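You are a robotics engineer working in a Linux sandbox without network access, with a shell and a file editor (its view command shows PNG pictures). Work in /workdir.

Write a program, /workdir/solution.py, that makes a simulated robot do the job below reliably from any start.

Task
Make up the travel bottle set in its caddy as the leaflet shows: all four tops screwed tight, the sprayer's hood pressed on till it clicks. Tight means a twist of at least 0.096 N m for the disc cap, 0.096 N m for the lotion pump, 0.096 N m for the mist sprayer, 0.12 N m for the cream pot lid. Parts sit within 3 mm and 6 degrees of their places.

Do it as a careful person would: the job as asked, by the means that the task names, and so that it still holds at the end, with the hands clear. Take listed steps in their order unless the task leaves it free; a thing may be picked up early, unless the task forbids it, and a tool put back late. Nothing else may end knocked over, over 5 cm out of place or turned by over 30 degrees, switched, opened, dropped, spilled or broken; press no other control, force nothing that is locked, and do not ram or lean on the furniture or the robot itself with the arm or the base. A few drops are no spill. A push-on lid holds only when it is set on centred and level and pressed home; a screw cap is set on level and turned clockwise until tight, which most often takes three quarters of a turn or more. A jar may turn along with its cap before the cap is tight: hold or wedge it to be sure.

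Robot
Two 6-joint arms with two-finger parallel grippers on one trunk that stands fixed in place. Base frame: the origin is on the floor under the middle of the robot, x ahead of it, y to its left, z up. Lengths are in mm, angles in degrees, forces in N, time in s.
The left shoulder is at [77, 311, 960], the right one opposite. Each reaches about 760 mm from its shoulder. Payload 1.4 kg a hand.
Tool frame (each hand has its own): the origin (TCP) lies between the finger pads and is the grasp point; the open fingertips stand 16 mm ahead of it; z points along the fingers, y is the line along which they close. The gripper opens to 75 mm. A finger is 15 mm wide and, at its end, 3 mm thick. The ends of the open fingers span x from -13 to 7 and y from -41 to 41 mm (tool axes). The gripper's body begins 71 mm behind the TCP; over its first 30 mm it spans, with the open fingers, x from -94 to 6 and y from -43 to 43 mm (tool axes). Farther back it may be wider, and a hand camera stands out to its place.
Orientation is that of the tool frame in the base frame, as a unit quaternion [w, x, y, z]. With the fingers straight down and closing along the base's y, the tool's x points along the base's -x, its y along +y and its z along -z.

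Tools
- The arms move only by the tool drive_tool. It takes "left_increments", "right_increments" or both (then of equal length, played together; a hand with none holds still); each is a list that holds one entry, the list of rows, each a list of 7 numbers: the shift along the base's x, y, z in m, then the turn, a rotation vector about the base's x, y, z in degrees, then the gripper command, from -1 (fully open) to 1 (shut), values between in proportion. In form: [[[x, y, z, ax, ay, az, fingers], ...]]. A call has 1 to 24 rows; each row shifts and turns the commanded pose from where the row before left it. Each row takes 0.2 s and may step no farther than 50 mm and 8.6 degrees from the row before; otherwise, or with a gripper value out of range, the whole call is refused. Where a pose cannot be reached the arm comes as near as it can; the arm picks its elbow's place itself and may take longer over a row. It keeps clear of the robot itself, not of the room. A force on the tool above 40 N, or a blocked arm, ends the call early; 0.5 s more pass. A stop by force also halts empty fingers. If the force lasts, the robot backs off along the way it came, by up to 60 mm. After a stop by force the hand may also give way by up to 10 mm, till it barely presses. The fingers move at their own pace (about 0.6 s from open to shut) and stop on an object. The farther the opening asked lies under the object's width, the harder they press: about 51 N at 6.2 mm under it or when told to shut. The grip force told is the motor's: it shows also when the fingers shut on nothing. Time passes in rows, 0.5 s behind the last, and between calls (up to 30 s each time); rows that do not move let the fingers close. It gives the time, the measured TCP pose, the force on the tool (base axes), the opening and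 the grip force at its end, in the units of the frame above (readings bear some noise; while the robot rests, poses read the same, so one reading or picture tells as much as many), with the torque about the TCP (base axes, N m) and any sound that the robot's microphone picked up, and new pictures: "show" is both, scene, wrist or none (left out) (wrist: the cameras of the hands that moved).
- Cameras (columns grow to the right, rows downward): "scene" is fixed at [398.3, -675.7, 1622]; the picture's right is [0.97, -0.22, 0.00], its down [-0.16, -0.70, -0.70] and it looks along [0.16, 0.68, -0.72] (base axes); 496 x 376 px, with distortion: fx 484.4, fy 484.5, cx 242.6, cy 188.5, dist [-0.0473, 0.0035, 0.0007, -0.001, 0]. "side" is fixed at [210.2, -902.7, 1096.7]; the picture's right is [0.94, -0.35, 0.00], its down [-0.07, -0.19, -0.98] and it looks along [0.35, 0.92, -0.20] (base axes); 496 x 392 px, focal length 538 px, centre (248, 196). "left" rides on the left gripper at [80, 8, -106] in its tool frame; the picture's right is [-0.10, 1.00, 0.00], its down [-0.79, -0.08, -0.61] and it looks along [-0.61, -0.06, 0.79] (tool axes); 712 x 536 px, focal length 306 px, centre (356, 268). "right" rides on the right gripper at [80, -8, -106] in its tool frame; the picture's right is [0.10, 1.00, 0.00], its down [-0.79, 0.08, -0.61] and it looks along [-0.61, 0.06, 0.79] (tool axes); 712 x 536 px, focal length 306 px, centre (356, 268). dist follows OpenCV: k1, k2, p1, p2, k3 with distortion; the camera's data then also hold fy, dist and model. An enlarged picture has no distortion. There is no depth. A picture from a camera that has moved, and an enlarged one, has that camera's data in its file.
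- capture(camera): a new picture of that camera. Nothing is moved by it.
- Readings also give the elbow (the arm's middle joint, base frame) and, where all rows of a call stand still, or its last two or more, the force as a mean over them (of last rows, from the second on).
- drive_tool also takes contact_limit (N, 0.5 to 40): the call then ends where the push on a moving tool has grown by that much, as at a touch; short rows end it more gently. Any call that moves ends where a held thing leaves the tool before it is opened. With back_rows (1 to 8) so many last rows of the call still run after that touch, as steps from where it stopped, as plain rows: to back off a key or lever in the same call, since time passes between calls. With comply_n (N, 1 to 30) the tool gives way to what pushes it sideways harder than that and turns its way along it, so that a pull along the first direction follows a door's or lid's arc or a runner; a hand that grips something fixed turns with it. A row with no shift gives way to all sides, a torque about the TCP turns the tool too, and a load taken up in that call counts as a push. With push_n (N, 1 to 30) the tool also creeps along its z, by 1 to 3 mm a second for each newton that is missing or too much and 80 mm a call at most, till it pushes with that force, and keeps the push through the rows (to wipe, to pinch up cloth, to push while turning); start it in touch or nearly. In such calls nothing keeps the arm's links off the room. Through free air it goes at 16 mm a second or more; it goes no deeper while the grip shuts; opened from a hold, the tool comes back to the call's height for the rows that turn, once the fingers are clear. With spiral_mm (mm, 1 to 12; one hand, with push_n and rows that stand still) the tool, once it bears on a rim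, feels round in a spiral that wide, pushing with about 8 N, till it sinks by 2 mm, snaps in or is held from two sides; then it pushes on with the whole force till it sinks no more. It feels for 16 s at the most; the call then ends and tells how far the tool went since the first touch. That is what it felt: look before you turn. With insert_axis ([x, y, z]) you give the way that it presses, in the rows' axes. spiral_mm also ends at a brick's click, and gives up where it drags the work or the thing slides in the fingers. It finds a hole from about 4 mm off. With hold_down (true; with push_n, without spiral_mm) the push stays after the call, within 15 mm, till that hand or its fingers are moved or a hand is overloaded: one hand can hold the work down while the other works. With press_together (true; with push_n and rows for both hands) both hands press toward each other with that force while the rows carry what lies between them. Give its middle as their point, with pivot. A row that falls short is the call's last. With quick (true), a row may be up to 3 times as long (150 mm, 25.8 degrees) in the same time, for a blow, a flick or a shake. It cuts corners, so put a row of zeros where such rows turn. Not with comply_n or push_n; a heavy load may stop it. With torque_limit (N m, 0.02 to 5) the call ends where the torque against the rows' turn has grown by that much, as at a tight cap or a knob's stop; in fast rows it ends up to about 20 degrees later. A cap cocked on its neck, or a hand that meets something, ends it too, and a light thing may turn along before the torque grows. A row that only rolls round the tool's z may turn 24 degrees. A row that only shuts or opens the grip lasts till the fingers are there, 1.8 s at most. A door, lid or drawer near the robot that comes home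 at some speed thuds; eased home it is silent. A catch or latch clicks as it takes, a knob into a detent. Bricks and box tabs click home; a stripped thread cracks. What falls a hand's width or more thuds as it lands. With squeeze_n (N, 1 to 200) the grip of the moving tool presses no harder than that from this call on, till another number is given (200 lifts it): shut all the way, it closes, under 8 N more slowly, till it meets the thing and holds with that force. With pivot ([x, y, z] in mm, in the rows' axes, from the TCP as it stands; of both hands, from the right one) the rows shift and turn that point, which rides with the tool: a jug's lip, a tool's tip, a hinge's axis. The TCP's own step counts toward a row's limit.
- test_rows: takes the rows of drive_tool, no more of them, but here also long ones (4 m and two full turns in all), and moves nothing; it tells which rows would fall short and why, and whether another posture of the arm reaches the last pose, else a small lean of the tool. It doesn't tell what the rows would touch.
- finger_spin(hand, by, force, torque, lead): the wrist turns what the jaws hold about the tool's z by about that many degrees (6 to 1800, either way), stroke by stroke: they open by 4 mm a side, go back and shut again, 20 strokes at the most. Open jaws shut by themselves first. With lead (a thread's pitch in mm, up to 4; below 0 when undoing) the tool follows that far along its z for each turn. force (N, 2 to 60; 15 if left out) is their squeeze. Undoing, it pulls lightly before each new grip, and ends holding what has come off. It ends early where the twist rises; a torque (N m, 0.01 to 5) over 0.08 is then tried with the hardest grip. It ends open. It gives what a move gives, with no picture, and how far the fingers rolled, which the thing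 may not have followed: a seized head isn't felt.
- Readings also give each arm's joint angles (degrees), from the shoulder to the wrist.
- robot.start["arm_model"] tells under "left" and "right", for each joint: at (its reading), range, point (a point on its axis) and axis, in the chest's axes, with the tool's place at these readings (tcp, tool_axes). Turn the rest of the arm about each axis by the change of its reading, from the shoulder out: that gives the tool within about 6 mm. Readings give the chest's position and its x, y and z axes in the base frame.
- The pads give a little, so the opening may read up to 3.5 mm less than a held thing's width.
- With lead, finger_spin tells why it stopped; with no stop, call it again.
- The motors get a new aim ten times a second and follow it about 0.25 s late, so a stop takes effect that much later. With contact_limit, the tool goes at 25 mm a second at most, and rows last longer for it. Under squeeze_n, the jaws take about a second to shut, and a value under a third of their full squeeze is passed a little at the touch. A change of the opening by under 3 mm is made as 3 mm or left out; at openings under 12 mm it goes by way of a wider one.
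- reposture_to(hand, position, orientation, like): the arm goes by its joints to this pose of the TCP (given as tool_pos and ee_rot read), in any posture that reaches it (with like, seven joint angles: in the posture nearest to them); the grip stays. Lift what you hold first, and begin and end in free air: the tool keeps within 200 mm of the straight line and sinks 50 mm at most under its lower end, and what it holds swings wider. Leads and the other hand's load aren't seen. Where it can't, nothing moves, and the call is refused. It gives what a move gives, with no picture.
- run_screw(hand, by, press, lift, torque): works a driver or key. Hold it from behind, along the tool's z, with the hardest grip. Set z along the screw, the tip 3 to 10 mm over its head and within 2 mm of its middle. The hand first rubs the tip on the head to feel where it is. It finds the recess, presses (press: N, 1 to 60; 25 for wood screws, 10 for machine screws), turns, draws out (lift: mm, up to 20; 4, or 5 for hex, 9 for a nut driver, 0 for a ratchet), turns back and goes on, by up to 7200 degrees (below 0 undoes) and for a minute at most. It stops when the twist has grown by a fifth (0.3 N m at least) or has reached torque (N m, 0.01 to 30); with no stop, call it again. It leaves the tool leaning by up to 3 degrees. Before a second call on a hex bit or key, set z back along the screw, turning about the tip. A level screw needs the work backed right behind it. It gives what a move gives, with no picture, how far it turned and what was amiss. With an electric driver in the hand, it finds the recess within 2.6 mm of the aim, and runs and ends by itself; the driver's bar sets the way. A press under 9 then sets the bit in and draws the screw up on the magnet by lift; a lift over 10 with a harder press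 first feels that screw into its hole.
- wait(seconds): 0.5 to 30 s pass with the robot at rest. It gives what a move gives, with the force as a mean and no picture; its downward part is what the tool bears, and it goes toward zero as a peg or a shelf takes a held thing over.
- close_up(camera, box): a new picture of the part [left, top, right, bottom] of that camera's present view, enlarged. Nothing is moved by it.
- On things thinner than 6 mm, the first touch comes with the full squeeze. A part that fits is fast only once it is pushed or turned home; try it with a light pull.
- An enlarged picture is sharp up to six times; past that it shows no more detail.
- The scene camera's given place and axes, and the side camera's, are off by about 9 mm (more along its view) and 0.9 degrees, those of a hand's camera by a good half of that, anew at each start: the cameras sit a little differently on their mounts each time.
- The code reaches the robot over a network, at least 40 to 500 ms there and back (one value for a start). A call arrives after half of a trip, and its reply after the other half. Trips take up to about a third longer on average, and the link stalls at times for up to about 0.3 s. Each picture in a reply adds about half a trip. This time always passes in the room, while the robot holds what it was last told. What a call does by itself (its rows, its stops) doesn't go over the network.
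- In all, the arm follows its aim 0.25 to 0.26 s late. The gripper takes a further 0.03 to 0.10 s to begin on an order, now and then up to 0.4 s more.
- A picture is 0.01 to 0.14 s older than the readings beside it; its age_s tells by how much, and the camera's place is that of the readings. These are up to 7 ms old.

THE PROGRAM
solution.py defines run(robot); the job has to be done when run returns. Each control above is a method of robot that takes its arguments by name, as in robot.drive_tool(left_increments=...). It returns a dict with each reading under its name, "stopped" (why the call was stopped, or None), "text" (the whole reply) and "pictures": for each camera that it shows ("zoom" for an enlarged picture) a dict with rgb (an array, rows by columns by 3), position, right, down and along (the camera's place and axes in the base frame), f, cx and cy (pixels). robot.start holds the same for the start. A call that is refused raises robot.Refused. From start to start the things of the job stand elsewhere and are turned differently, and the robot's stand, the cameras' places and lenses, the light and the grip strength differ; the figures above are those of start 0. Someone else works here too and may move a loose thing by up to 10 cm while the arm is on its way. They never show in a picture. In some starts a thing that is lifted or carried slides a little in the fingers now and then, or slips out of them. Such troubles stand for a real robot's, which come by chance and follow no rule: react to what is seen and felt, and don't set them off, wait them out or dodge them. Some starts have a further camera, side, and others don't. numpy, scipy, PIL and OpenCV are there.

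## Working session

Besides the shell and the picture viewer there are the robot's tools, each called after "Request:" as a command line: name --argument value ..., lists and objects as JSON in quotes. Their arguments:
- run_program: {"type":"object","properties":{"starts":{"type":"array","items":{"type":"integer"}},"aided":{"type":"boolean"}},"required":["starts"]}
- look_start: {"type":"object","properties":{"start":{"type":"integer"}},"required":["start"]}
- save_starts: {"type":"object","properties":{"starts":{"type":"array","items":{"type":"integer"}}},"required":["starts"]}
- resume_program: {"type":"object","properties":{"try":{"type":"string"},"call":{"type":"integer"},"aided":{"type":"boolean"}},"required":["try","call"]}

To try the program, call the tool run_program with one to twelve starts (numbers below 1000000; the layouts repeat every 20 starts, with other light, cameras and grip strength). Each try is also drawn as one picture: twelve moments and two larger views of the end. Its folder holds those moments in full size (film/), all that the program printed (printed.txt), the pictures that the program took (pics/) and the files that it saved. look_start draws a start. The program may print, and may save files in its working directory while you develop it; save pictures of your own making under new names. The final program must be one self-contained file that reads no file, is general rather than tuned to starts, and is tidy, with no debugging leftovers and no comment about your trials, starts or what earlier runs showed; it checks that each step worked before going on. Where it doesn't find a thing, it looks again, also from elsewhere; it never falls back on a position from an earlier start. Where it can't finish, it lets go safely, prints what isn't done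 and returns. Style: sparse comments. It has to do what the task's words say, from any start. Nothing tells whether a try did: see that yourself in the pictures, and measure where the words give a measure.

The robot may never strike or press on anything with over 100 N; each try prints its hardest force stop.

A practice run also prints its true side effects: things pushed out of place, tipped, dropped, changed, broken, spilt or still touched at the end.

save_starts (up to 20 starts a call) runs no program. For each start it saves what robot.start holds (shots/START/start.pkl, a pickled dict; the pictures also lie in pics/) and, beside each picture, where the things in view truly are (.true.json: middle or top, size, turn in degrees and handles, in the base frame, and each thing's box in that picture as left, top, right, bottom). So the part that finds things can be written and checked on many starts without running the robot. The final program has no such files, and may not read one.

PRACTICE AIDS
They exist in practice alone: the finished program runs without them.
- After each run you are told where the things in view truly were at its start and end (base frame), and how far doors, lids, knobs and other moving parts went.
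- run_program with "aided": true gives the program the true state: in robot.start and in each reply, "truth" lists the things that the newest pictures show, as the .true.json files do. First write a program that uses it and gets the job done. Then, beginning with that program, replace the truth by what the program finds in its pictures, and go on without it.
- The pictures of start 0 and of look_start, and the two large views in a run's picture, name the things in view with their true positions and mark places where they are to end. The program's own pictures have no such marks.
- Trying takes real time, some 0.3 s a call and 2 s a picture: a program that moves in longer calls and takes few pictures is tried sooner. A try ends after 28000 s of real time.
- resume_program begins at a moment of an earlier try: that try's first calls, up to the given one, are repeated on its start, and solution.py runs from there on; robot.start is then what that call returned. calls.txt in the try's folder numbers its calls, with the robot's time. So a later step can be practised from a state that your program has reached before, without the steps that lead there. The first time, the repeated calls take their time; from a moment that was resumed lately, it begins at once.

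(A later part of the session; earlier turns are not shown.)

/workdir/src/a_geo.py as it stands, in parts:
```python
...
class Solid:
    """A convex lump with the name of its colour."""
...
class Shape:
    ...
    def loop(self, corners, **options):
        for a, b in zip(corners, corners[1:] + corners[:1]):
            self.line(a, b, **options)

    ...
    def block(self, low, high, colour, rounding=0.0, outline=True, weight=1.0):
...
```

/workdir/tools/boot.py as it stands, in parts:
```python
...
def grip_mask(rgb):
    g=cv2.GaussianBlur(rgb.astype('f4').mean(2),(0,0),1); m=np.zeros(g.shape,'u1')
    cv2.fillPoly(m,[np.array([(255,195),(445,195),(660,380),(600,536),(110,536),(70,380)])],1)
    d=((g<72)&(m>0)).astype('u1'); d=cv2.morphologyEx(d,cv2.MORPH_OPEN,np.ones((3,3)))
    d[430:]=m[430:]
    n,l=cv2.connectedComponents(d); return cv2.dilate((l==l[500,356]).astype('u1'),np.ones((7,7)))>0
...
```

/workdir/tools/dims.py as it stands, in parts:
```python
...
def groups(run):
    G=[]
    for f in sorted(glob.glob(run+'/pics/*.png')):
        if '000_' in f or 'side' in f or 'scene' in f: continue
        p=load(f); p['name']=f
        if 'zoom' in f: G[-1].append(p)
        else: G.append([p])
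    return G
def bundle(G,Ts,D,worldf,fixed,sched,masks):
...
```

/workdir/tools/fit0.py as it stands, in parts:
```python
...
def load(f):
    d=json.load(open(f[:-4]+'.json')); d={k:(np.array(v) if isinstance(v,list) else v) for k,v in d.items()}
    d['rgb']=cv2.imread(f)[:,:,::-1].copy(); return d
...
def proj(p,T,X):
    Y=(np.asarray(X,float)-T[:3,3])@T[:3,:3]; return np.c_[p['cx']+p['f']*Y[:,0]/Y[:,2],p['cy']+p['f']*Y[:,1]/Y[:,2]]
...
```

```bash
cd /workdir && cat tools/shapes_p.py tools/boot.py tools/fit0.py tools/fik.py tools/base0.py
```

```text
import sys; sys.path.insert(0,'/workdir/src')
from a_geo import *
D0=dict(b_half=17,b_rad=3,b_h=74,b_nr=9.5,b_ir=7.5,b_top=89,b_n0=78,b_lw=13,b_lz=54,b_lh=9,
 p_half=21,p_rad=3,p_h=38,p_nr=18,p_ir=16,p_top=51,p_lw=16,p_lz=26,p_lh=7.5,
 c_x=5,c_y0=97,c_y1=37,c_y2=-23,c_y3=-90,c_o=23,c_o3=27,c_w=3.5,c_h=34,c_h3=26,c_b=6,c_sw=17,c_sz=19,c_sh=7,c_hx=40,c_hy=135,
 k_x=85,k_y=-172.5,k_hx=20,k_hy=65,k_h=66,
 d_r=12.8,d_h1=15,d_r2=12,d_h=23,d_gr=9.5,d_top=24,
 l_r=20.8,l_h=15,l_r2=20,l_top=16,
 h_r=13,h_h=24.5,h_r2=12,h_top=25.5,
 u_r=12.8,u_h=15.5,u_sr=3.5,u_z1=27,u_hr=8,u_z2=36,u_r2=12,u_h2=16.5,u_hr2=7,u_top=37,
 s_r2=10,s_z2=23,s_br=6,s_z3=36.5,
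 w_hx=150,w_hy=260,w_rad=2)
def flask(D,k,colour):
    g=lambda n:D[k+'_'+n]
    s=Shape(); h=g('half')
    s.block((-h,-h,0),(h,h,g('h')),colour,g('rad'))
    s.drum(g('nr'),g('h'),g('top'),colour,outline=False)
    s.ring(g('nr'),g('top')); s.ring(g('ir'),g('top'))
    for f in ((1,0,0),(-1,0,0),(0,1,0),(0,-1,0)):
        s.label(np.array(f)*(h+.15)+UP*g('lz'),f,g('lw'),g('lh'))
    return s
def caddy(D):
    s=Shape(3.5); s.block((-D['c_hx'],-D['c_hy'],0),(D['c_hx'],D['c_hy'],D['c_b']),'wood',1.0)
    for k in range(4):
        o,h=(D['c_o3'],D['c_h3']) if k==3 else (D['c_o'],D['c_h']); x,y=D['c_x'],D['c_y%d'%k]
        s.block((x-o,y-o,D['c_b']),(x+o,y+o,h),'wood')
        i=o-D['c_w']; s.loop([(x-i,y-i,h),(x+i,y-i,h),(x+i,y+i,h),(x-i,y+i,h)],weight=.5)
        if k<3: s.label((x-o-.1,y,D['c_sz']),(-1,0,0),D['c_sw'],D['c_sh'])
    return s
def board(D):
    s=Shape(8); s.block((-D['w_hx'],-D['w_hy'],-8),(D['w_hx'],D['w_hy'],0),'grey',D['w_rad']); s.step=4
    s.block((D['k_x']-D['k_hx'],D['k_y']-D['k_hy'],0),(D['k_x']+D['k_hx'],D['k_y']+D['k_hy'],D['k_h']),'wood'); return s
def disc(D):
    s=Shape(); s.drum(D['d_r'],0,D['d_h1'],'black'); s.drum(D['d_r2'],D['d_h1'],D['d_h'],'black'); s.ring(D['d_r'],0); s.ring(D['d_gr'],D['d_top']); return s
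def lid(D):
    s=Shape(); s.drum(D['l_r'],0,D['l_h'],'white'); s.ring(D['l_r'],0); s.ring(D['l_r'],D['l_h']); return s
def hood(D):
    s=Shape(); s.drum(D['h_r'],0,D['h_h'],'sky'); s.ring(D['h_r'],0); s.ring(D['h_r'],D['h_h']); return s
def pump(D):
    s=Shape(); s.drum(D['u_r'],0,D['u_h'],'white'); s.ring(D['u_r'],0); s.ring(D['u_r'],D['u_h'])
    s.drum(D['u_sr'],D['u_h'],D['u_z1'],'white'); s.drum(D['u_hr'],D['u_z1'],D['u_z2'],'orange'); s.ring(D['u_hr'],D['u_z1']); s.ring(D['u_hr'],D['u_z2'])
    s.block((-20,-3,30),(-6,3,36),'orange',outline=False); return s
def sprayer(D):
    s=Shape(); s.drum(D['u_r'],0,D['u_h'],'white'); s.ring(D['u_r'],0); s.ring(D['u_r'],D['u_h'])
    s.drum(D['s_r2'],D['u_h'],D['s_z2'],'white'); s.drum(D['s_br'],D['s_z2'],D['s_z3'],'blue'); s.ring(D['s_br'],D['s_z3']); s.ring(D['s_br'],D['s_z2']); return s
def world(D):
    return dict(board=(board(D),upright((575,25,748))),caddy=(caddy(D),upright((655,110,748))),
      green=(flask(D,'b','green'),upright((500,235,748))),orange=(flask(D,'b','orange'),upright((500,160,748))),blue=(flask(D,'b','blue'),upright((500,85,748))),
      pot=(flask(D,'p','pink'),upright((500,5,748))),disc=(disc(D),upright((490,-75,748))),lid=(lid(D),upright((480,-160,748))),hood=(hood(D),upright((555,-185,748))),
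      pump=(pump(D),upright((660,-110,814))),sprayer=(sprayer(D),upright((660,-185,814))))
import sys; sys.path.insert(0,'/workdir/tools')
from shapes_p import *
from fit0 import load,camT,proj
import glob,pickle
from scipy.optimize import minimize
PRO=dict(grey=(0,0),wood=(.33,-.62),green=(-.63,-.6),orange=(.55,-1.),blue=(-.68,.38),pink=(.66,.22),sky=(-.25,.14),white=(.06,-.12),black=(0,0))
def chroma(rgb):
    a=np.log(cv2.GaussianBlur(rgb.astype('f4'),(0,0),1.5)+4); return np.dstack([a[...,0]-a[...,1],a[...,2]-a[...,1]])
def grip_mask(rgb):
    g=cv2.GaussianBlur(rgb.astype('f4').mean(2),(0,0),1); m=np.zeros(g.shape,'u1')
    cv2.fillPoly(m,[np.array([(255,195),(445,195),(660,380),(600,536),(110,536),(70,380)])],1)
    d=((g<72)&(m>0)).astype('u1'); d=cv2.morphologyEx(d,cv2.MORPH_OPEN,np.ones((3,3)))
    d[430:]=m[430:]
    n,l=cv2.connectedComponents(d); return cv2.dilate((l==l[500,356]).astype('u1'),np.ones((7,7)))>0
def render(p,T,W):
    lab=np.full(p['rgb'].shape[:2],-1,'i4'); items=[(pose((575,25,740)),Solid([(x,y,z) for x in(-185,190) for y in(-290,330) for z in(-5,0)],'wood'))]
    rest=[(Tb,s) for sh,Tb in W.values() for s in sh.solids]
    items+=[rest[0]]+sorted(rest[1:],key=lambda a:-norm(apply(a[0],a[1].middle)-T[:3,3])-(300 if a[1].radius>100 else 0))
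    cols=[]
    for k,(Tb,s) in enumerate(items):
        X=apply(Tb,s.corners); X=np.vstack([X[:,None]*(1-t)+X[None]*t for t in np.linspace(0,.5,14)]).reshape(-1,3) if s.radius>100 else X
        X=X[(X-T[:3,3])@T[:3,2]>25]; cols.append(s.colour)
        if len(X)>3: cv2.fillConvexPoly(lab,cv2.convexHull(proj(p,T,X).astype('i4')),k)
    return lab,cols
def align(p,T,W,span=10):
    C=chroma(p['rgb']); m=grip_mask(p['rgb']); rng=np.random.default_rng(0)
    for it in range(2):
        lab,cols=render(p,T,W); pts=[];exp=[]
        for k,c in enumerate(cols):
            v,u=np.nonzero(lab==k)
            if len(v)<20: continue
            i=rng.choice(len(v),int(len(v)**.5*1.0)); pts.append(np.c_[u[i],v[i]]); exp+= [PRO[c]]*len(i)
        pts=np.vstack(pts); exp=np.array(exp)
        b=C[(lab==1)&~m]; b=b[np.abs(b).sum(1)<.5]; wb=np.median(b,0)
        X=np.c_[(pts-[p['cx'],p['cy']])/p['f'],np.ones(len(pts))]
        def cost(R):
            Y=np.einsum('kij,nj->kni',R,X); u=(p['cx']+p['f']*Y[...,0]/Y[...,2]).astype(int); v=(p['cy']+p['f']*Y[...,1]/Y[...,2]).astype(int)
            ok=(u>=0)&(u<712)&(v>=0)&(v<536); u=u.clip(0,711); v=v.clip(0,535); ok&=~m[v,u]
            d=np.minimum(np.linalg.norm(C[v,u]-wb-exp,axis=2),.5); return np.where(ok,d,.25).mean(1)
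        best=np.zeros(3)
        for sp,st in (((span,2),(2,.5)) if it==0 else ((1.5,.5),)):
            g=np.arange(-sp,sp+.01,st); G=best+np.stack(np.meshgrid(g,g,g),-1).reshape(-1,3); c=cost(rot(G)); best=G[c.argmin()]
        T=pose(T[:3,3],T[:3,:3]@rot(best).T)
    return T,c.min()
def edge_points(p,T,sh,Tb):
    E=sh.edges; P=apply(Tb,E[:,:3]); Tn=E[:,3:6]@Tb[:3,:3].T; F=E[:,7:10]@Tb[:3,:3].T
    V=T[:3,3]-P; Vp=V-(V*Tn).sum(1)[:,None]*Tn; d=np.linalg.norm(Vp,axis=1); r=E[:,6]; k=np.abs(r)/d
    out=np.sign(r)[:,None]*unit(np.cross(Tn,Vp))*np.sqrt(1-k**2).clip(0)[:,None]+unit(Vp)*k[:,None]
    P=P+np.abs(r)[:,None]*out
    ok=np.where(r!=0,(out*F).sum(1),(unit(V)*F).sum(1))>=E[:,10]
    return P,Tn,ok
def samples(p,T,W,mask=None):
    o=[edge_points(p,T,*W[n]) for n in W]; P,Tn,ok=[np.concatenate([a[i] for a in o]) for i in range(3)]
    ok&=(P-T[:3,3])@T[:3,2]>30; u=proj(p,T,P); h,w=p['rgb'].shape[:2]
    ok&=(u[:,0]>5)&(u[:,0]<w-5)&(u[:,1]>5)&(u[:,1]<h-5)
    if mask is not None:
        b=mask[0]; ub=proj(b,T,P).astype(int); ok&=~mask[1][ub[:,1].clip(0,535),ub[:,0].clip(0,711)]
    i=np.flatnonzero(ok); i=i[~hidden(T[:3,3],P[i],[(Tb,s) for sh,Tb in W.values() for s in sh.solids])]
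    return i,P,Tn
def search(p,T,P,Tn,Wd):
    u=proj(p,T,P); t=unit(proj(p,T,P+Tn*.1)-u); n=np.c_[-t[:,1],t[:,0]]
    if 'g' not in p: p['g']=cv2.GaussianBlur(p['rgb'].astype('f4'),(0,0),.7)
    s=np.arange(-Wd-1,Wd+1.01,.5); prof=0
    for k in (-1.5,0,1.5):
        q=(u[:,None]+s[None,:,None]*n[:,None]+k*t[:,None]-.5).astype('f4'); prof=prof+cv2.remap(p['g'],q[...,0],q[...,1],cv2.INTER_LINEAR,borderMode=cv2.BORDER_REPLICATE)/3
    g=np.linalg.norm(prof[:,2:]-prof[:,:-2],axis=2); s=s[1:-1]
    pk=(g[:,1:-1]>g[:,:-2])&(g[:,1:-1]>=g[:,2:]); sc=np.where(pk,g[:,1:-1]/(g[:,1:-1]+15)*np.exp(-.5*(s[1:-1]/(Wd*.7))**2),0)
    j=sc.argmax(1)+1; r=np.arange(len(j)); a,b,c=g[r,j-1],g[r,j],g[r,j+1]
    off=s[j]+.25*(a-c)/np.minimum(a-2*b+c,-1e-6); w=np.where((b>3)&(sc.max(1)>0),b/(b+10),0)
    return u+np.where(w>0,off,0)[:,None]*n,n,w
def jac(p,T,P,n):
    Y=(P-T[:3,3])@T[:3,:3]; a=np.c_[n,-(n*Y[:,:2]).sum(1)/Y[:,2]]*(p['f']/Y[:,2])[:,None]@T[:3,:3].T
    return a,Y[:,2]
def refine(p,T,W,mask,Ws=(14,10,7,5,4,3,3)):
    T0=T
    for Wd in Ws:
        i,P,Tn=samples(p,T,W,mask); P=P[i]; e,n,w=search(p,T,P,Tn[i],Wd)
        for k in range(3):
            r=((proj(p,T,P)-e)*n).sum(1); a,z=jac(p,T,P,n); J=-np.c_[a,np.cross(P-T[:3,3],a)*np.pi/180]
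            ww=w/(1+(r/(Wd/4))**2); pr=np.diag(1/np.array([10,10,10,3,3,3.])**2)*Wd**2/4
            T=nudged(T,-np.linalg.solve(J.T@(J*ww[:,None])+pr,J.T@(ww*r)+pr@gap(T,T0)))
    return T,np.mean((np.abs(r)<1)&(w>0))
def draw(p,T,W,mask=None,sc=1):
    im=cv2.resize(p['rgb'],None,fx=sc,fy=sc,interpolation=cv2.INTER_CUBIC); i,P,_=samples(p,T,W,mask)
    for q in proj(p,T,P[i])*sc-.5: cv2.circle(im,(int(q[0]*16),int(q[1]*16)),12,(255,0,0),-1,cv2.LINE_AA,4)
    return im
if __name__=='__main__':
    W=world(D0); out=[]
    for f in ['005_left','033_left','096_right','118_right']:
        p=load('/workdir/runs/004_start0/pics/'+f+'.png'); T,c=align(p,camT(p),W); m=(p,grip_mask(p['rgb'])); T,q=refine(p,T,W,m); print(f,c,q,gap(T,camT(p)))
        out.append(draw(p,T,W,m,1.4)[:450,:][::-1,::-1])
    cv2.imwrite('/tmp/a.png',np.vstack([np.hstack(out[:2]),np.hstack(out[2:])])[:,:,::-1])
import numpy as np, cv2, json, glob, os
from scipy.spatial.transform import Rotation as Ro
np.set_printoptions(precision=2,suppress=True,linewidth=200)
def load(f):
    d=json.load(open(f[:-4]+'.json')); d={k:(np.array(v) if isinstance(v,list) else v) for k,v in d.items()}
    d['rgb']=cv2.imread(f)[:,:,::-1].copy(); return d
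def camT(p):
    R=np.c_[p['right'],p['down'],p['along']]; U,_,V=np.linalg.svd(R); T=np.eye(4); T[:3,:3]=U@V; T[:3,3]=p['position']; return T
def proj(p,T,X):
    Y=(np.asarray(X,float)-T[:3,3])@T[:3,:3]; return np.c_[p['cx']+p['f']*Y[:,0]/Y[:,2],p['cy']+p['f']*Y[:,1]/Y[:,2]]
def box(c,s):
    c=np.array(c,float); s=np.array(s)/2; E=[]
    for a in range(3):
        for i in (-1,1):
            for j in (-1,1):
                d=np.zeros(3); d[(a+1)%3]=i; d[(a+2)%3]=j; e=np.eye(3)[a]
                E.append((c+(d-e)*s,c+(d+e)*s))
    return E
if __name__=='__main__':
    P='/workdir/runs/004_start0/pics/'; out=[]
    for f in ['005_left','033_left','061_right','118_right']:
        p=load(P+f+'.png'); T=camT(p); im=p['rgb'].copy()
        E=box((575,25,744),(300,520,8))+box((655,110,751),(80,270,6))
        for y in (235,160,85): E+=box((500,y,785),(34,34,74))
        for a,b in E:
            u=proj(p,T,np.linspace(a,b,40))
            for q in u: cv2.circle(im,(int(q[0]),int(q[1])),1,(255,0,0),-1)
        out.append(im)
    cv2.imwrite('/tmp/a.png',np.vstack([np.hstack(out[:2]),np.hstack(out[2:])])[:,:,::-1])
import numpy as np
def ik(h,p,R):
    """returns joints (deg, left-hand sign convention) and stretch (shoulder to wrist distance)"""
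    b=np.array([60,300 if h=='left' else -300,960.])
    W=np.array(p)-R@np.array([44.6,0,166.1])-b
    az=np.arctan2(W[1],W[0]); e=np.array([np.cos(az),np.sin(az),0]); n=np.array([-e[1],e[0],0]); z=R[:,2]
    q6=np.degrees(np.arcsin(z@n)); u=z-(z@n)*n; u/=np.linalg.norm(u)
    P=W-73.9*u; r,zz=P@e-20,P[2]; d=np.hypot(r,zz)
    a6=np.cross(u,n); 
    q7=np.degrees(np.arctan2(-R[:,1]@a6,R[:,0]@a6))
    L1,L2=264.,252.2
    c=(d*d-L1*L1-L2*L2)/(2*L1*L2); bend=np.degrees(np.arccos(np.clip(c,-1,1)))
    up=np.degrees(np.arctan2(zz,r)+np.arctan2(L2*np.sin(np.radians(bend)),L1+L2*np.cos(np.radians(bend))))
    q2=90-up; q4=bend+13.8; pitch=np.degrees(np.arctan2(u@e,-u[2])); q5=180-q2-q4-pitch
    return np.array([np.degrees(az),q2,q4,q5,q6,q7]),d
if __name__=='__main__':
    from kin import tool, ik as ik2
    np.set_printoptions(precision=1,suppress=True)
    for h,p,a,t in [('left',(660,205,845),-40,50),('right',(660,-110,825),40,50),('left',(470,170,920),-10,0),('left',(560,160,900),-15,20),('left',(600,180,880),-10,30),('left',(600,60,880),-25,40),('left',(560,300,860),-70,30),('right',(470,-120,900),15,0),('right',(590,-150,900),15,35),('right',(590,0,880),30,40)]:
        print(h,p,ik(h,p,tool(a,t)),ik2(h,np.array(p),tool(a,t)))
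import numpy as np, pickle, os, time
from scipy.spatial.transform import Rotation as Ro
np.set_printoptions(precision=2,suppress=True,linewidth=200)
def tool(az,tilt,roll=0):
    return Ro.from_euler('z',az,degrees=True).as_matrix()@Ro.from_euler('y',-tilt,degrees=True).as_matrix()@np.diag([-1.,1,-1])@Ro.from_euler('z',roll,degrees=True).as_matrix()
def rv(R): return np.degrees(Ro.from_matrix(R).as_rotvec())
class B:
    def __init__(s,robot):
        s.r=robot; s.last=robot.start; s.g={'left':-1,'right':-1}; s.log=[]
    def pose(s,h):
        q=s.last[h+'_ee_rot']; return np.array(s.last[h+'_tool_pos']), Ro.from_quat([q[1],q[2],q[3],q[0]]).as_matrix()
    def drive(s,h,rows,**k):
        s.last=s.r.drive_tool(**{h+'_increments':[[list(map(float,x)) for x in rows]]},**k)
        s.log.append(('drive',h,rows,{a:b for a,b in s.last.items() if a!='pictures'}))
        if s.last['stopped']: print('STOP',s.last['stopped'])
        return s.last
    def rel(s,h,d,w=(0,0,0),step=25,astep=5,pad=0,**k):
        d=np.array(d,float); w=np.array(w,float)
        n=int(max(1,np.ceil(np.linalg.norm(d)/step),np.ceil(np.linalg.norm(w)/astep)))
        rows=[list(d/n/1000)+list(w/n)+[s.g[h]]]*n+[[0]*6+[s.g[h]]]*pad
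        for i in range(0,len(rows),24): s.drive(h,rows[i:i+24],**k)
    def go(s,h,p,R,n=1,**k):
        for i in range(n):
            p0,R0=s.pose(h); s.rel(h,np.array(p)-p0,rv(R@R0.T),**k)
            p0,R0=s.pose(h); pass
    def grip(s,h,g,**k):
        s.g[h]=g; s.drive(h,[[0]*6+[g]]*3,**k)
    def pic(s,c,box=None):
        r=s.r.capture(camera=c) if box is None else s.r.close_up(camera=c,box=box)
        p=r['pictures'][c if box is None else 'zoom']
        s.log.append(('pic',c,box,{a:b for a,b in p.items() if a!='rgb'},{a:b for a,b in s.last.items() if a!='pictures'}))
        return p
    def save(s): pickle.dump(s.log,open('log.pkl','wb'))
```

View /workdir/start0/pics/000_scene.png

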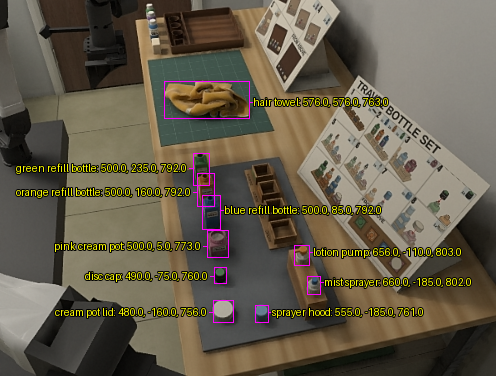

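```bash
cd /workdir && cat tools/dims.py tools/showdims.py tools/kin.py; cat runs/006_start0/solution.py | tail -40; ls shots/0 shots/0/pics; cat shots/0/pics/000_scene.true.json | head -60
```

```text
from boot import *
import json,os
def groups(run):
    G=[]
    for f in sorted(glob.glob(run+'/pics/*.png')):
        if '000_' in f or 'side' in f or 'scene' in f: continue
        p=load(f); p['name']=f
        if 'zoom' in f: G[-1].append(p)
        else: G.append([p])
    return G
def bundle(G,Ts,D,worldf,fixed,sched,masks):
    keys=[k for k in D if k not in fixed]; nk=len(keys); Dp=dict(D)
    for Wd in sched:
        W=worldf(D); Wk=[worldf({**D,k:D[k]+1e-5}) for k in keys]
        chg=[[n for n in W if W[n][0].edges.shape==w[n][0].edges.shape and not np.array_equal(W[n][0].edges,w[n][0].edges)] for w in Wk]
        offs=dict(zip(W,np.cumsum([0]+[len(W[n][0].edges) for n in W])))
        rows=[]
        for gi,g in enumerate(G):
            T=Ts[gi]; P0=np.concatenate([edge_points(None,T,*W[n])[0] for n in W]); dP=np.zeros((len(P0),3,nk),'f4')
            for j,w in enumerate(Wk):
                for n in chg[j]: a=offs[n]; b=a+len(W[n][0].edges); dP[a:b,:,j]=(edge_points(None,T,*w[n])[0]-P0[a:b])/1e-5
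            for p in g:
                z=p['f']/306.3; i,P,Tn=samples(p,T,W,masks[gi]); 
                if len(i)<10: continue
                P=P[i]; Wp=max(2.5,Wd*z); e,n,w=search(p,T,P,Tn[i],Wp); r=((proj(p,T,P)-e)*n).sum(1); a,zz=jac(p,T,P,n)
                rows.append((gi,r,-np.c_[a,np.cross(P-T[:3,3],a)*np.pi/180],np.einsum('ni,nik->nk',a,dP[i]),w/(.3+(.15*p['f']/zz)**2),Wp))
        x=np.zeros(nk+6*len(G))
        for it in range(4):
            H=np.eye(len(x))*.5; b=np.zeros(len(x)); b[:nk]=.5*np.array([D[k]-Dp[k] for k in keys]); inl=[]
            for gi,r,Jc,Jd,w,Wp in rows:
                ix=np.r_[np.arange(nk),nk+6*gi+np.arange(6)]; J=np.c_[Jd,Jc]; rr=r+J@x[ix]; ww=w/(1+(rr/(Wp/4))**2)
                H[np.ix_(ix,ix)]+=J.T@(J*ww[:,None]); b[ix]+=J.T@(ww*r); inl.append(np.abs(rr[w>0]))
            x=-np.linalg.solve(H,b)
        for j,k in enumerate(keys): D[k]+=x[j]
        for gi in range(len(G)): Ts[gi]=nudged(Ts[gi],x[nk+6*gi:nk+6*gi+6])
        print(Wd,np.median(np.concatenate(inl)).round(2),end='; ')
    return D,Ts
if __name__=='__main__':
    D={k:v+.0137 for k,v in D0.items()}; D.update(c_x=2.01,c_y0=97.01,c_y1=35.01,c_y2=-27.01,c_y3=-94.01,c_o=22.01,c_o3=26.01,w_hx=150.001,w_hy=260.001,c_hx=40.001,c_hy=135.001)
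    W=world(D); G=groups('/workdir/runs/004_start0')[:-2]; masks=[(g[0],grip_mask(g[0]['rgb'])) for g in G]; Ts=[]
    for g,m in zip(G,masks):
        T,c=align(g[0],camT(g[0]),W); T,q=refine(g[0],T,W,m); Ts.append(T); print(round(q,2),end=' ')
    D,Ts=bundle(G,Ts,D,world,['w_hx','w_hy','c_hx','c_hy'],[6,5,4,4,3,3,2,2,1.5,1.2,1],masks)
    print({k:round(float(v),2) for k,v in D.items()})
    pickle.dump((D,Ts),open('/workdir/tools/dims.pkl','wb'))
from dims import *
D,Ts=pickle.load(open('/workdir/tools/dims.pkl','rb')); W=world(D); G=groups('/workdir/runs/004_start0')[:-2]; out=[]
for f in sys.argv[1:]:
    for g,T in zip(G,Ts):
        for p in g:
            if '/'+f+'_' in p['name']: out.append(draw(p,T,W,(g[0],grip_mask(g[0]['rgb'])))[::-1,::-1][40:500,30:690])
cv2.imwrite('/tmp/a.png',np.vstack([np.hstack(out[i:i+3]) for i in range(0,len(out),3)])[:,:,::-1])
import numpy as np, pickle
from scipy.spatial.transform import Rotation as Ro
from scipy.optimize import least_squares
S=pickle.load(open('/workdir/shots/0/start.pkl','rb'))
def fk(h,q,allp=False):
    m=S['arm_model'][h]; R=np.eye(3); t=np.zeros(3); pts=[]
    for i in range(7):
        a=np.array(m['axis'][i]); p=np.array(m['point'][i])
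        pts.append(R@p+t+[0,0,960])
        if i==2: continue
        Ri=Ro.from_rotvec(a/np.linalg.norm(a)*np.radians(q[i]-m['at'][i])).as_matrix()
        t=R@(p-Ri@p)+t; R=R@Ri
    o=(R@np.array(m['tcp'])+t+[0,0,960], R@np.array(m['tool_axes']).T)
    return o+(pts,) if allp else o
def tool(az,tilt,roll=0):
    R0=np.diag([-1.,1,-1])
    return Ro.from_euler('z',az,degrees=True).as_matrix()@Ro.from_euler('y',-tilt,degrees=True).as_matrix()@R0@Ro.from_euler('z',roll,degrees=True).as_matrix()
I=[0,1,3,4,5,6]
def ik(h,p,R,q0=None):
    m=S['arm_model'][h]; rg=np.array(m['range'])[I]
    def full(x): return np.insert(x,2,0)
    def f(x):
        pp,RR=fk(h,full(x)); return np.r_[pp-p, 200*Ro.from_matrix(RR@R.T).as_rotvec()]
    x0=np.array([0,50,60,30,90,0.]) if q0 is None else np.array(q0)[I]
    r=least_squares(f,x0,bounds=(rg[:,0],rg[:,1]))
    return full(r.x), np.linalg.norm(r.fun)
if __name__=='__main__':
    np.set_printoptions(precision=0,suppress=True)
    for nm,h,p in [('green0','left',(500,235,810)),('blue0','left',(500,85,810)),('pot0','left',(500,5,780)),('gp','left',(660,205,845)),('bp','left',(660,80,845)),('bp hi','left',(660,80,910)),('bp','right',(660,80,845)),('bp hi','right',(660,80,910)),('cp','left',(660,15,795)),('cp','right',(660,15,795)),('pump','right',(660,-110,825)),('pump hi','right',(660,-110,900)),('pump','left',(660,-110,825)),('op hi','right',(660,143,910))]:
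        b=np.array([60,300 if h=='left' else -300]); az0=np.degrees(np.arctan2(p[1]-b[1],p[0]-b[0]))
        print(nm,h,p,'az0 %.0f r %.0f'%(az0,np.hypot(*(np.array(p[:2])-b))))
        for tilt in [0,15,30,40,45,50,55,60,75,90]:
            ok=[d for d in range(-90,91,10) if ik(h,np.array(p),tool(az0+d,tilt))[1]<0.5]
            if ok: print('   ',tilt,ok[0],ok[-1],len(ok), ik(h,np.array(p),tool(az0,tilt))[0])
        s.last=s.r.drive_tool(**{h+'_increments':[[list(map(float,x)) for x in rows]]},**k)
        s.log.append(('drive',h,rows,{a:b for a,b in s.last.items() if a!='pictures'}))
        if s.last['stopped']: print('STOP',s.last['stopped'])
        return s.last
    def rel(s,h,d,w=(0,0,0),step=25,astep=5,pad=0,**k):
        d=np.array(d,float); w=np.array(w,float)
        n=int(max(1,np.ceil(np.linalg.norm(d)/step),np.ceil(np.linalg.norm(w)/astep)))
        rows=[list(d/n/1000)+list(w/n)+[s.g[h]]]*n+[[0]*6+[s.g[h]]]*pad
        for i in range(0,len(rows),24): s.drive(h,rows[i:i+24],**k)
    def go(s,h,p,R,n=1,**k):
        for i in range(n):
            p0,R0=s.pose(h); s.rel(h,np.array(p)-p0,rv(R@R0.T),**k)
            p0,R0=s.pose(h); print(h,'go',p,'err',p0-p,rv(R0@R.T),'F',s.last[h+'_contact_force'],s.last[h+'_ft_torque'],'t',s.last['time'])
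    def grip(s,h,g,**k):
        s.g[h]=g; s.drive(h,[[0]*6+[g]]*3,**k); print('grip',s.last[h+'_opening'],s.last[h+'_finger_force'])
    def pic(s,c,box=None):
        r=s.r.capture(camera=c) if box is None else s.r.close_up(camera=c,box=box)
        p=r['pictures'][c if box is None else 'zoom']
        s.log.append(('pic',c,box,{a:b for a,b in p.items() if a!='rgb'},{a:b for a,b in s.last.items() if a!='pictures'}))
        return p
    def save(s): pickle.dump(s.log,open('log.pkl','wb'))
L=[(400,150,950,-20,15),(440,160,900,-10,20),(470,200,900,20,15),(480,120,890,-50,20),(560,160,900,-15,25),(600,200,890,0,45),(560,260,900,-60,40),(420,200,890,-40,45),(470,100,890,10,45),(520,40,890,-30,40)]
Rr=[(400,-100,950,20,15),(440,-100,900,15,20),(480,-170,880,-20,15),(470,-60,890,60,20),(590,-150,900,15,35),(600,-120,900,-10,45),(520,-200,900,55,40),(420,-100,890,50,45),(470,-60,890,-10,45),(540,30,890,35,45)]
def run(robot):
    b=B(robot)
    b.go('right',(300,-400,960),tool(0,15))
    for h,V,s in (('left',L,1),('right',Rr,-1)):
        for k,(x,y,z,a,t) in enumerate(V):
            if k==0: b.g[h]=1
            if k==1: b.g[h]=-1
            if k==5: b.g[h]=0
            if k==7: b.g[h]=-1
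            b.go(h,(x,y,z),tool(a,t),1,pad=2); b.pic(h)
        b.go(h,(400,s*350,980),tool(0,70),1,pad=2)
        for g in (-1,0,1):
            b.grip(h,g); b.pic(h)
        b.pic(h,[236,170,476,350])
        b.grip(h,-1)
    b.pic('scene')
    b.save()
shots/0:
pics
start.pkl

shots/0/pics:
000_left.json
000_left.png
000_left.true.json
000_right.json
000_right.png
000_right.true.json
000_scene.json
000_scene.png
000_scene.true.json
000_side.json
000_side.png
000_side.true.json
{"time_s": 0.0, "things": [{"name": "green refill bottle", "centre": [500.0, 235.0, 792.0], "size": [34.0, 34.0, 89.0], "yaw": -90.0, "tilt": 0, "foot_top_z": [748.0, 837.0], "box": [193, 153, 209, 185]}, {"name": "orange refill bottle", "centre": [500.0, 160.0, 792.0], "size": [34.0, 34.0, 89.0], "yaw": -90.0, "tilt": 0, "foot_top_z": [748.0, 837.0], "box": [197, 173, 214, 206]}, {"name": "blue refill bottle", "centre": [500.0, 85.0, 792.0], "size": [34.0, 34.0, 89.0], "yaw": -90.0, "tilt": 0, "foot_top_z": [748.0, 837.0], "box": [202, 195, 220, 229]}, {"name": "pink cream pot", "centre": [500.0, 5.0, 773.0], "size": [42.0, 42.0, 51.0], "yaw": -90.0, "tilt": 0, "foot_top_z": [748.0, 799.0], "box": [207, 230, 228, 257]}, {"name": "disc cap", "centre": [490.0, -75.0, 760.0], "size": [26.0, 26.0, 24.0], "yaw": -90.0, "tilt": 0, "foot_top_z": [748.0, 772.0], "box": [214, 267, 226, 283]}, {"name": "lotion pump", "centre": [656.0, -110.0, 803.0], "size": [26.0, 33.0, 98.0], "yaw": -90.0, "tilt": 0, "foot_top_z": [754.0, 851.0], "box": [294, 245, 309, 265]}, {"name": "mist sprayer", "centre": [660.0, -185.0, 802.0], "size": [26.0, 26.0, 97.0], "yaw": -90.0, "tilt": 0, "foot_top_z": [754.0, 851.0], "box": [307, 276, 320, 294]}, {"name": "sprayer hood", "centre": [555.0, -185.0, 761.0], "size": [26.0, 26.0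, 26.0], "yaw": 180.0, "tilt": 0, "foot_top_z": [748.0, 773.0], "box": [255, 305, 268, 322]}, {"name": "cream pot lid", "centre": [480.0, -160.0, 756.0], "size": [42.0, 42.0, 16.0], "yaw": -90.0, "tilt": 0, "foot_top_z": [748.0, 764.0], "box": [213, 300, 233, 322]}, {"name": "hair towel", "centre": [576.0, 576.0, 763.0], "corners": [[682.0, 479.0, 748.0], [667.0, 660.0, 745.0], [465.0, 712.0, 745.0], [480.0, 556.0, 754.0]], "top_z": 810.0, "own_corners": [[556.0, 567.0, 745.0], [682.0, 479.0, 748.0], [667.0, 660.0, 745.0], [465.0, 712.0, 745.0]], "lies_open": 0.33, "box": [164, 81, 249, 118]}]}
```

```bash
cd /workdir && ls runs/004_start0/pics/*.png | xargs -n1 basename | tr '\n' ' '; cd tools; python -c "
import pickle
D,Ts=pickle.load(open('dims.pkl','rb')); print({k:round(float(v),2) for k,v in D.items()})
from dims import *
G=groups('/workdir/runs/004_start0')[:-2]
for g,T in zip(G,Ts):
    print(g[0]['name'][-14:],T[:3,3],[ (p['name'][-12:-9], round(p['f']/306.3,1), proj(p,T,np.array([[655,110,780.]]))[0].round()) for p in g[1:]])
"
```

```text
000_left.png 000_right.png 000_scene.png 000_side.png 005_left.png 006_zoom.png 007_zoom.png 008_zoom.png 013_left.png 014_zoom.png 015_zoom.png 016_zoom.png 017_zoom.png 022_left.png 026_left.png 027_zoom.png 028_zoom.png 033_left.png 034_zoom.png 035_zoom.png 040_left.png 041_zoom.png 042_zoom.png 043_zoom.png 044_zoom.png 049_left.png 050_zoom.png 051_zoom.png 056_left.png 061_right.png 062_zoom.png 063_zoom.png 064_zoom.png 065_zoom.png 070_right.png 071_zoom.png 072_zoom.png 073_zoom.png 078_right.png 079_zoom.png 080_zoom.png 081_zoom.png 082_zoom.png 083_zoom.png 088_right.png 089_zoom.png 090_zoom.png 091_zoom.png 096_right.png 097_zoom.png 102_right.png 103_zoom.png 104_zoom.png 105_zoom.png 110_right.png 111_zoom.png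 112_zoom.png 113_zoom.png 118_right.png 123_right.png 124_zoom.png 125_zoom.png 130_right.png 131_left.png 132_side.png 134_scene.png {'b_half': 17.09, 'b_rad': 4.4, 'b_h': 74.52, 'b_nr': 6.43, 'b_ir': 6.43, 'b_top': 88.86, 'b_n0': 78.01, 'b_lw': 12.59, 'b_lz': 51.81, 'b_lh': 9.2, 'p_half': 21.06, 'p_rad': 4.21, 'p_h': 39.93, 'p_nr': 15.7, 'p_ir': 15.7, 'p_top': 51.74, 'p_lw': 15.07, 'p_lz': 28.79, 'p_lh': 7.58, 'c_x': 1.27, 'c_y0': 94.29, 'c_y1': 33.6, 'c_y2': -30.4, 'c_y3': -96.32, 'c_o': 21.31, 'c_o3': 25.3, 'c_w': 0.01, 'c_h': 33.91, 'c_h3': 25.89, 'c_b': 4.85, 'c_sw': 21.81, 'c_sz': 16.02, 'c_sh': 6.14, 'c_hx': 40.0, 'c_hy': 135.0, 'k_x': 85.05, 'k_y': -172.55, 'k_hx': 19.92, 'k_hy': 67.34, 'k_h': 65.35, 'd_r': 12.77, 'd_h1': 15.01, 'd_r2': 12.41, 'd_h': 23.01, 'd_gr': 9.52, 'd_top': 24.46, 'l_r': 21.19, 'l_h': 15.27, 'l_r2': 20.01, 'l_top': 16.01, 'h_r': 13.04, 'h_h': 23.88, 'h_r2': 12.01, 'h_top': 25.51, 'u_r': 13.06, 'u_h': 15.75, 'u_sr': 3.9, 'u_z1': 27.77, 'u_hr': 8.47, 'u_z2': 35.89, 'u_r2': 12.01, 'u_h2': 16.51, 'u_hr2': 7.01, 'u_top': 37.01, 's_r2': 9.51, 's_z2': 24.33, 's_br': 5.88, 's_z3': 35.82, 'w_hx': 150.0, 'w_hy': 260.0, 'w_rad': 3.88}
s/005_left.png [ 400.23  191.99 1035.62] [('006', 2.8, array([ 69., 684.])), ('007', 3.1, array([317., 658.])), ('008', 3.2, array([582., 599.]))]
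s/013_left.png [321.43 187.81 929.9 ] [('014', 2.3, array([ 46., 499.])), ('015', 2.8, array([294., 484.])), ('016', 2.9, array([564., 444.])), ('017', 3.6, array([919., 497.]))]
s/022_left.png [332.89 188.17 983.  ] []
s/026_left.png [455.24 196.19 982.82] [('027', 2.6, array([176., 367.])), ('028', 2.9, array([517., 277.]))]
s/033_left.png [478.66 208.8  936.7 ] [('034', 2.1, array([187., 359.])), ('035', 2.2, array([507., 288.]))]
s/040_left.png [483.11 127.09 934.9 ] [('041', 1.5, array([322., 136.])), ('042', 1.8, array([507., 171.])), ('043', 2.4, array([961.,   6.])), ('044', 4.9, array([1463., -412.]))]
s/049_left.png [526.36 416.26 959.72] [('050', 3.0, array([308., 402.])), ('051', 2.4, array([709., 481.]))]
s/056_left.png [ 275.33  307.8  1066.18] []
/061_right.png [ 408.49 -152.35 1003.82] [('062', 3.8, array([1029., 1229.])), ('063', 5.2, array([ 758., 1299.])), ('064', 5.4, array([1566., 1184.])), ('065', 3.7, array([340., 821.]))]
/070_right.png [ 379.85 -175.25  914.09] [('071', 3.3, array([ 965., 1075.])), ('072', 4.4, array([ 636., 1085.])), ('073', 4.7, array([1508., 1046.]))]
/078_right.png [ 318.42 -168.2   849.1 ] [('079', 3.3, array([996., 805.])), ('080', 4.8, array([683., 848.])), ('081', 4.9, array([1501.,  833.])), ('082', 3.4, array([296., 551.])), ('083', 2.9, array([923., 408.]))]
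/088_right.png [ 342.   -100.27  895.32] [('089', 3.4, array([390., 635.])), ('090', 3.8, array([789., 927.])), ('091', 3.0, array([137., 442.]))]
/096_right.png [ 372.03 -195.99  955.62] [('097', 3.0, array([916., 439.]))]
/102_right.png [ 471.47 -198.86  941.28] [('103', 4.3, array([1192.,  403.])), ('104', 3.7, array([1475.,  469.])), ('105', 2.0, array([827., 447.]))]
/110_right.png [ 471.37 -197.73  864.86] [('111', 3.9, array([1252.,  297.])), ('112', 3.5, array([1585.,  339.])), ('113', 1.8, array([861., 404.]))]
/118_right.png [ 464.54 -141.22  936.48] []
/123_right.png [486.04 -85.36 929.13] [('124', 2.7, array([247., 336.])), ('125', 2.1, array([484., 405.]))]
```

```bash
cd /workdir/tools; cat > /tmp/v.py <<'E'
import cv2,numpy as np
P='/workdir/runs/004_start0/pics/'
ims=[cv2.imread(P+f+'_zoom.png')[::-1,::-1] for f in ['034','035','041','042']]
cv2.imwrite('/tmp/a.png',np.vstack([np.hstack(ims[:2]),np.hstack(ims[2:])]))
E
python /tmp/v.py
```

```text
(no output)
```

View /tmp/a.png

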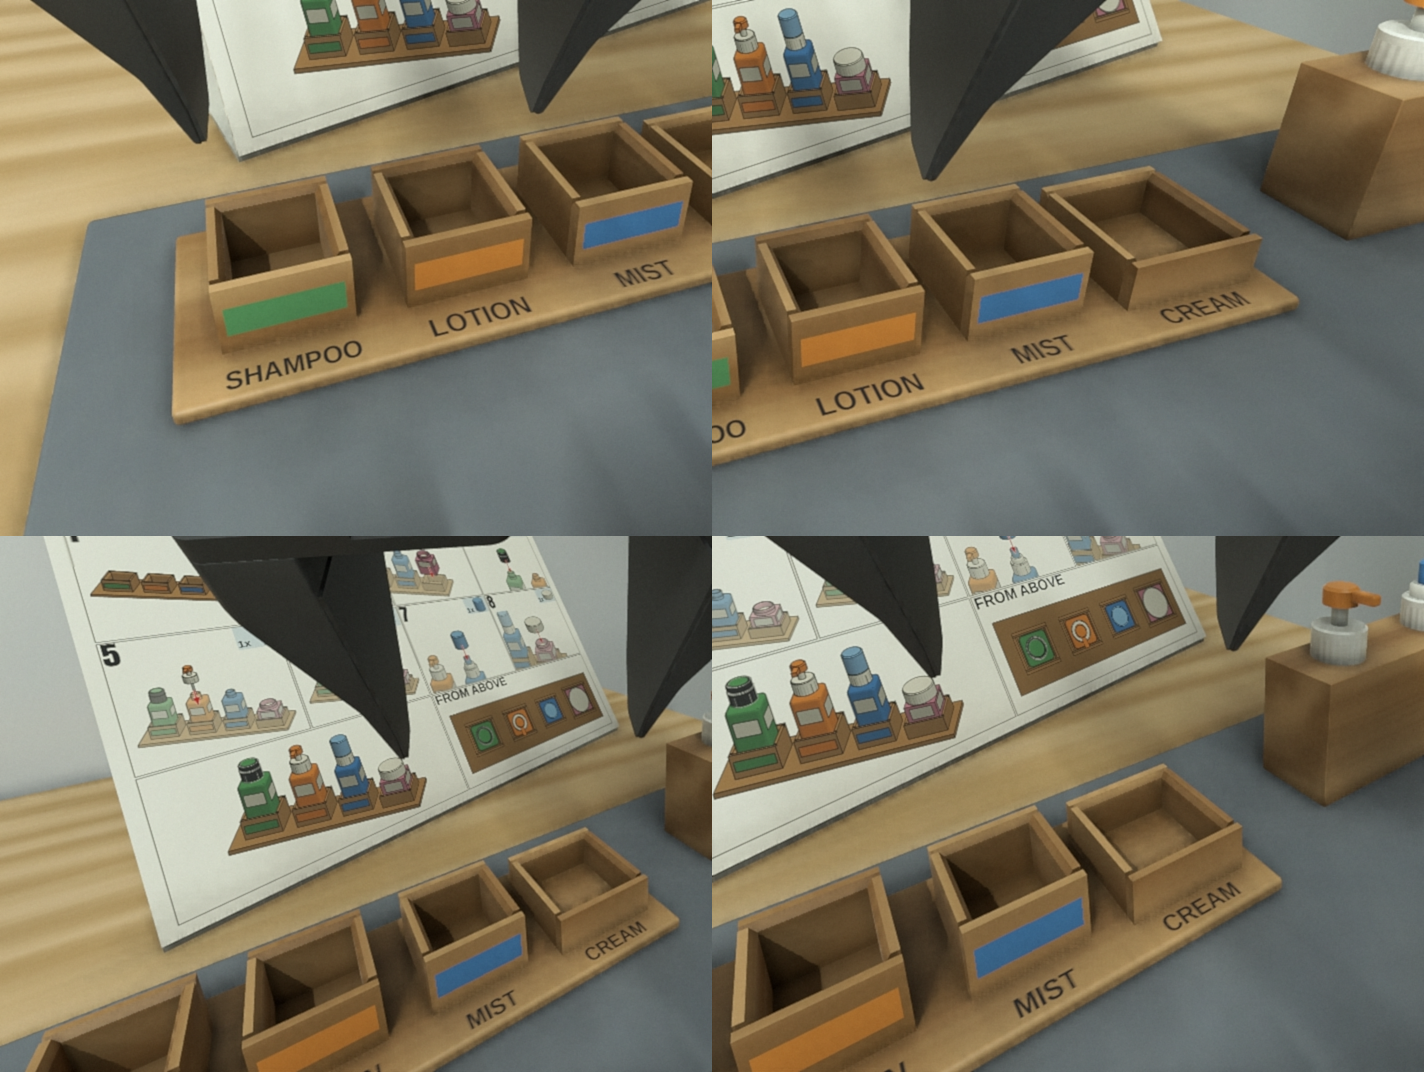

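```bash
cd /workdir/tools; python - <<'E'
import re
s=open('shapes_p.py').read()
s=s.replace("i=o-D['c_w']; s.loop([(x-i,y-i,h),(x+i,y-i,h),(x+i,y+i,h),(x-i,y+i,h)],weight=.5)","i=o-D['c_w']; g=h-D['c_dz']; s.loop([(x-i,y-i,g),(x+i,y-i,g),(x+i,y+i,g),(x-i,y+i,g)],weight=.5)")
s=s.replace("s.block((x-o,y-o,D['c_b']),(x+o,y+o,h),'wood')","s.block((x-o,y-o,D['c_b']),(x+o,y+o,h),'wood'); s.solids[-1]=Solid([(x+a*o,y+b*o,z) for a in(-1,1) for b in(-1,1) for z in(D['c_b'],h-3)],'wood')")
open('shapes_p.py','w').write(s)
E
cat > dims2.py <<'E'
from dims import *
D,Ts=pickle.load(open('/workdir/tools/dims.pkl','rb'))
D.update(c_y0=97.61,c_w=3.51,c_dz=2.51,c_sw=17.01,b_nr=8.71,p_nr=18.01)
G=groups('/workdir/runs/004_start0')[:-2]; masks=[(g[0],grip_mask(g[0]['rgb'])) for g in G]
D,Ts=bundle(G,Ts,D,world,['w_hx','w_hy','c_hx','c_hy'],[1.2,1,1,.8,.8],masks)
print({k:round(float(v),2) for k,v in D.items()})
pickle.dump((D,Ts),open('/workdir/tools/dims2.pkl','wb'))
E
time python dims2.py; sed -i 's/dims.pkl/dims2.pkl/' showdims.py; python showdims.py 034 035 042 014 015 090
```

```text
1.2 0.37; 1 0.35; 1 0.35; 0.8 0.34; 0.8 0.34; {'b_half': 17.09, 'b_rad': 4.39, 'b_h': 74.51, 'b_nr': 8.2, 'b_ir': 6.42, 'b_top': 88.9, 'b_n0': 78.01, 'b_lw': 12.59, 'b_lz': 51.84, 'b_lh': 9.2, 'p_half': 21.05, 'p_rad': 4.2, 'p_h': 39.96, 'p_nr': 16.45, 'p_ir': 16.43, 'p_top': 50.93, 'p_lw': 15.08, 'p_lz': 28.77, 'p_lh': 7.58, 'c_x': 1.33, 'c_y0': 97.38, 'c_y1': 33.53, 'c_y2': -30.48, 'c_y3': -96.39, 'c_o': 21.29, 'c_o3': 25.34, 'c_w': 2.39, 'c_h': 33.87, 'c_h3': 25.8, 'c_b': 4.91, 'c_sw': 17.84, 'c_sz': 15.94, 'c_sh': 6.14, 'c_hx': 40.0, 'c_hy': 135.0, 'k_x': 85.04, 'k_y': -172.57, 'k_hx': 19.9, 'k_hy': 67.34, 'k_h': 65.36, 'd_r': 12.75, 'd_h1': 15.01, 'd_r2': 12.29, 'd_h': 23.01, 'd_gr': 9.52, 'd_top':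 24.47, 'l_r': 21.16, 'l_h': 15.43, 'l_r2': 20.01, 'l_top': 16.01, 'h_r': 13.04, 'h_h': 23.94, 'h_r2': 12.01, 'h_top': 25.51, 'u_r': 13.06, 'u_h': 15.76, 'u_sr': 3.9, 'u_z1': 27.8, 'u_hr': 8.46, 'u_z2': 35.83, 'u_r2': 12.01, 'u_h2': 16.51, 'u_hr2': 7.01, 'u_top': 37.01, 's_r2': 9.51, 's_z2': 24.33, 's_br': 5.88, 's_z3': 35.81, 'w_hx': 150.0, 'w_hy': 260.0, 'w_rad': 3.92, 'c_dz': 2.43}/workdir/tools/boot.py:48: RuntimeWarning: invalid value encountered in sqrt
  out=np.sign(r)[:,None]*unit(np.cross(Tn,Vp))*np.sqrt(1-k**2).clip(0)[:,None]+unit(Vp)*k[:,None]
/workdir/tools/boot.py:57: RuntimeWarning: invalid value encountered in cast
  b=mask[0]; ub=proj(b,T,P).astype(int); ok&=~mask[1][ub[:,1].clip(0,535),ub[:,0].clip(0,711)]

real	0m15.975s
user	0m16.478s
sys	0m0.620s
```

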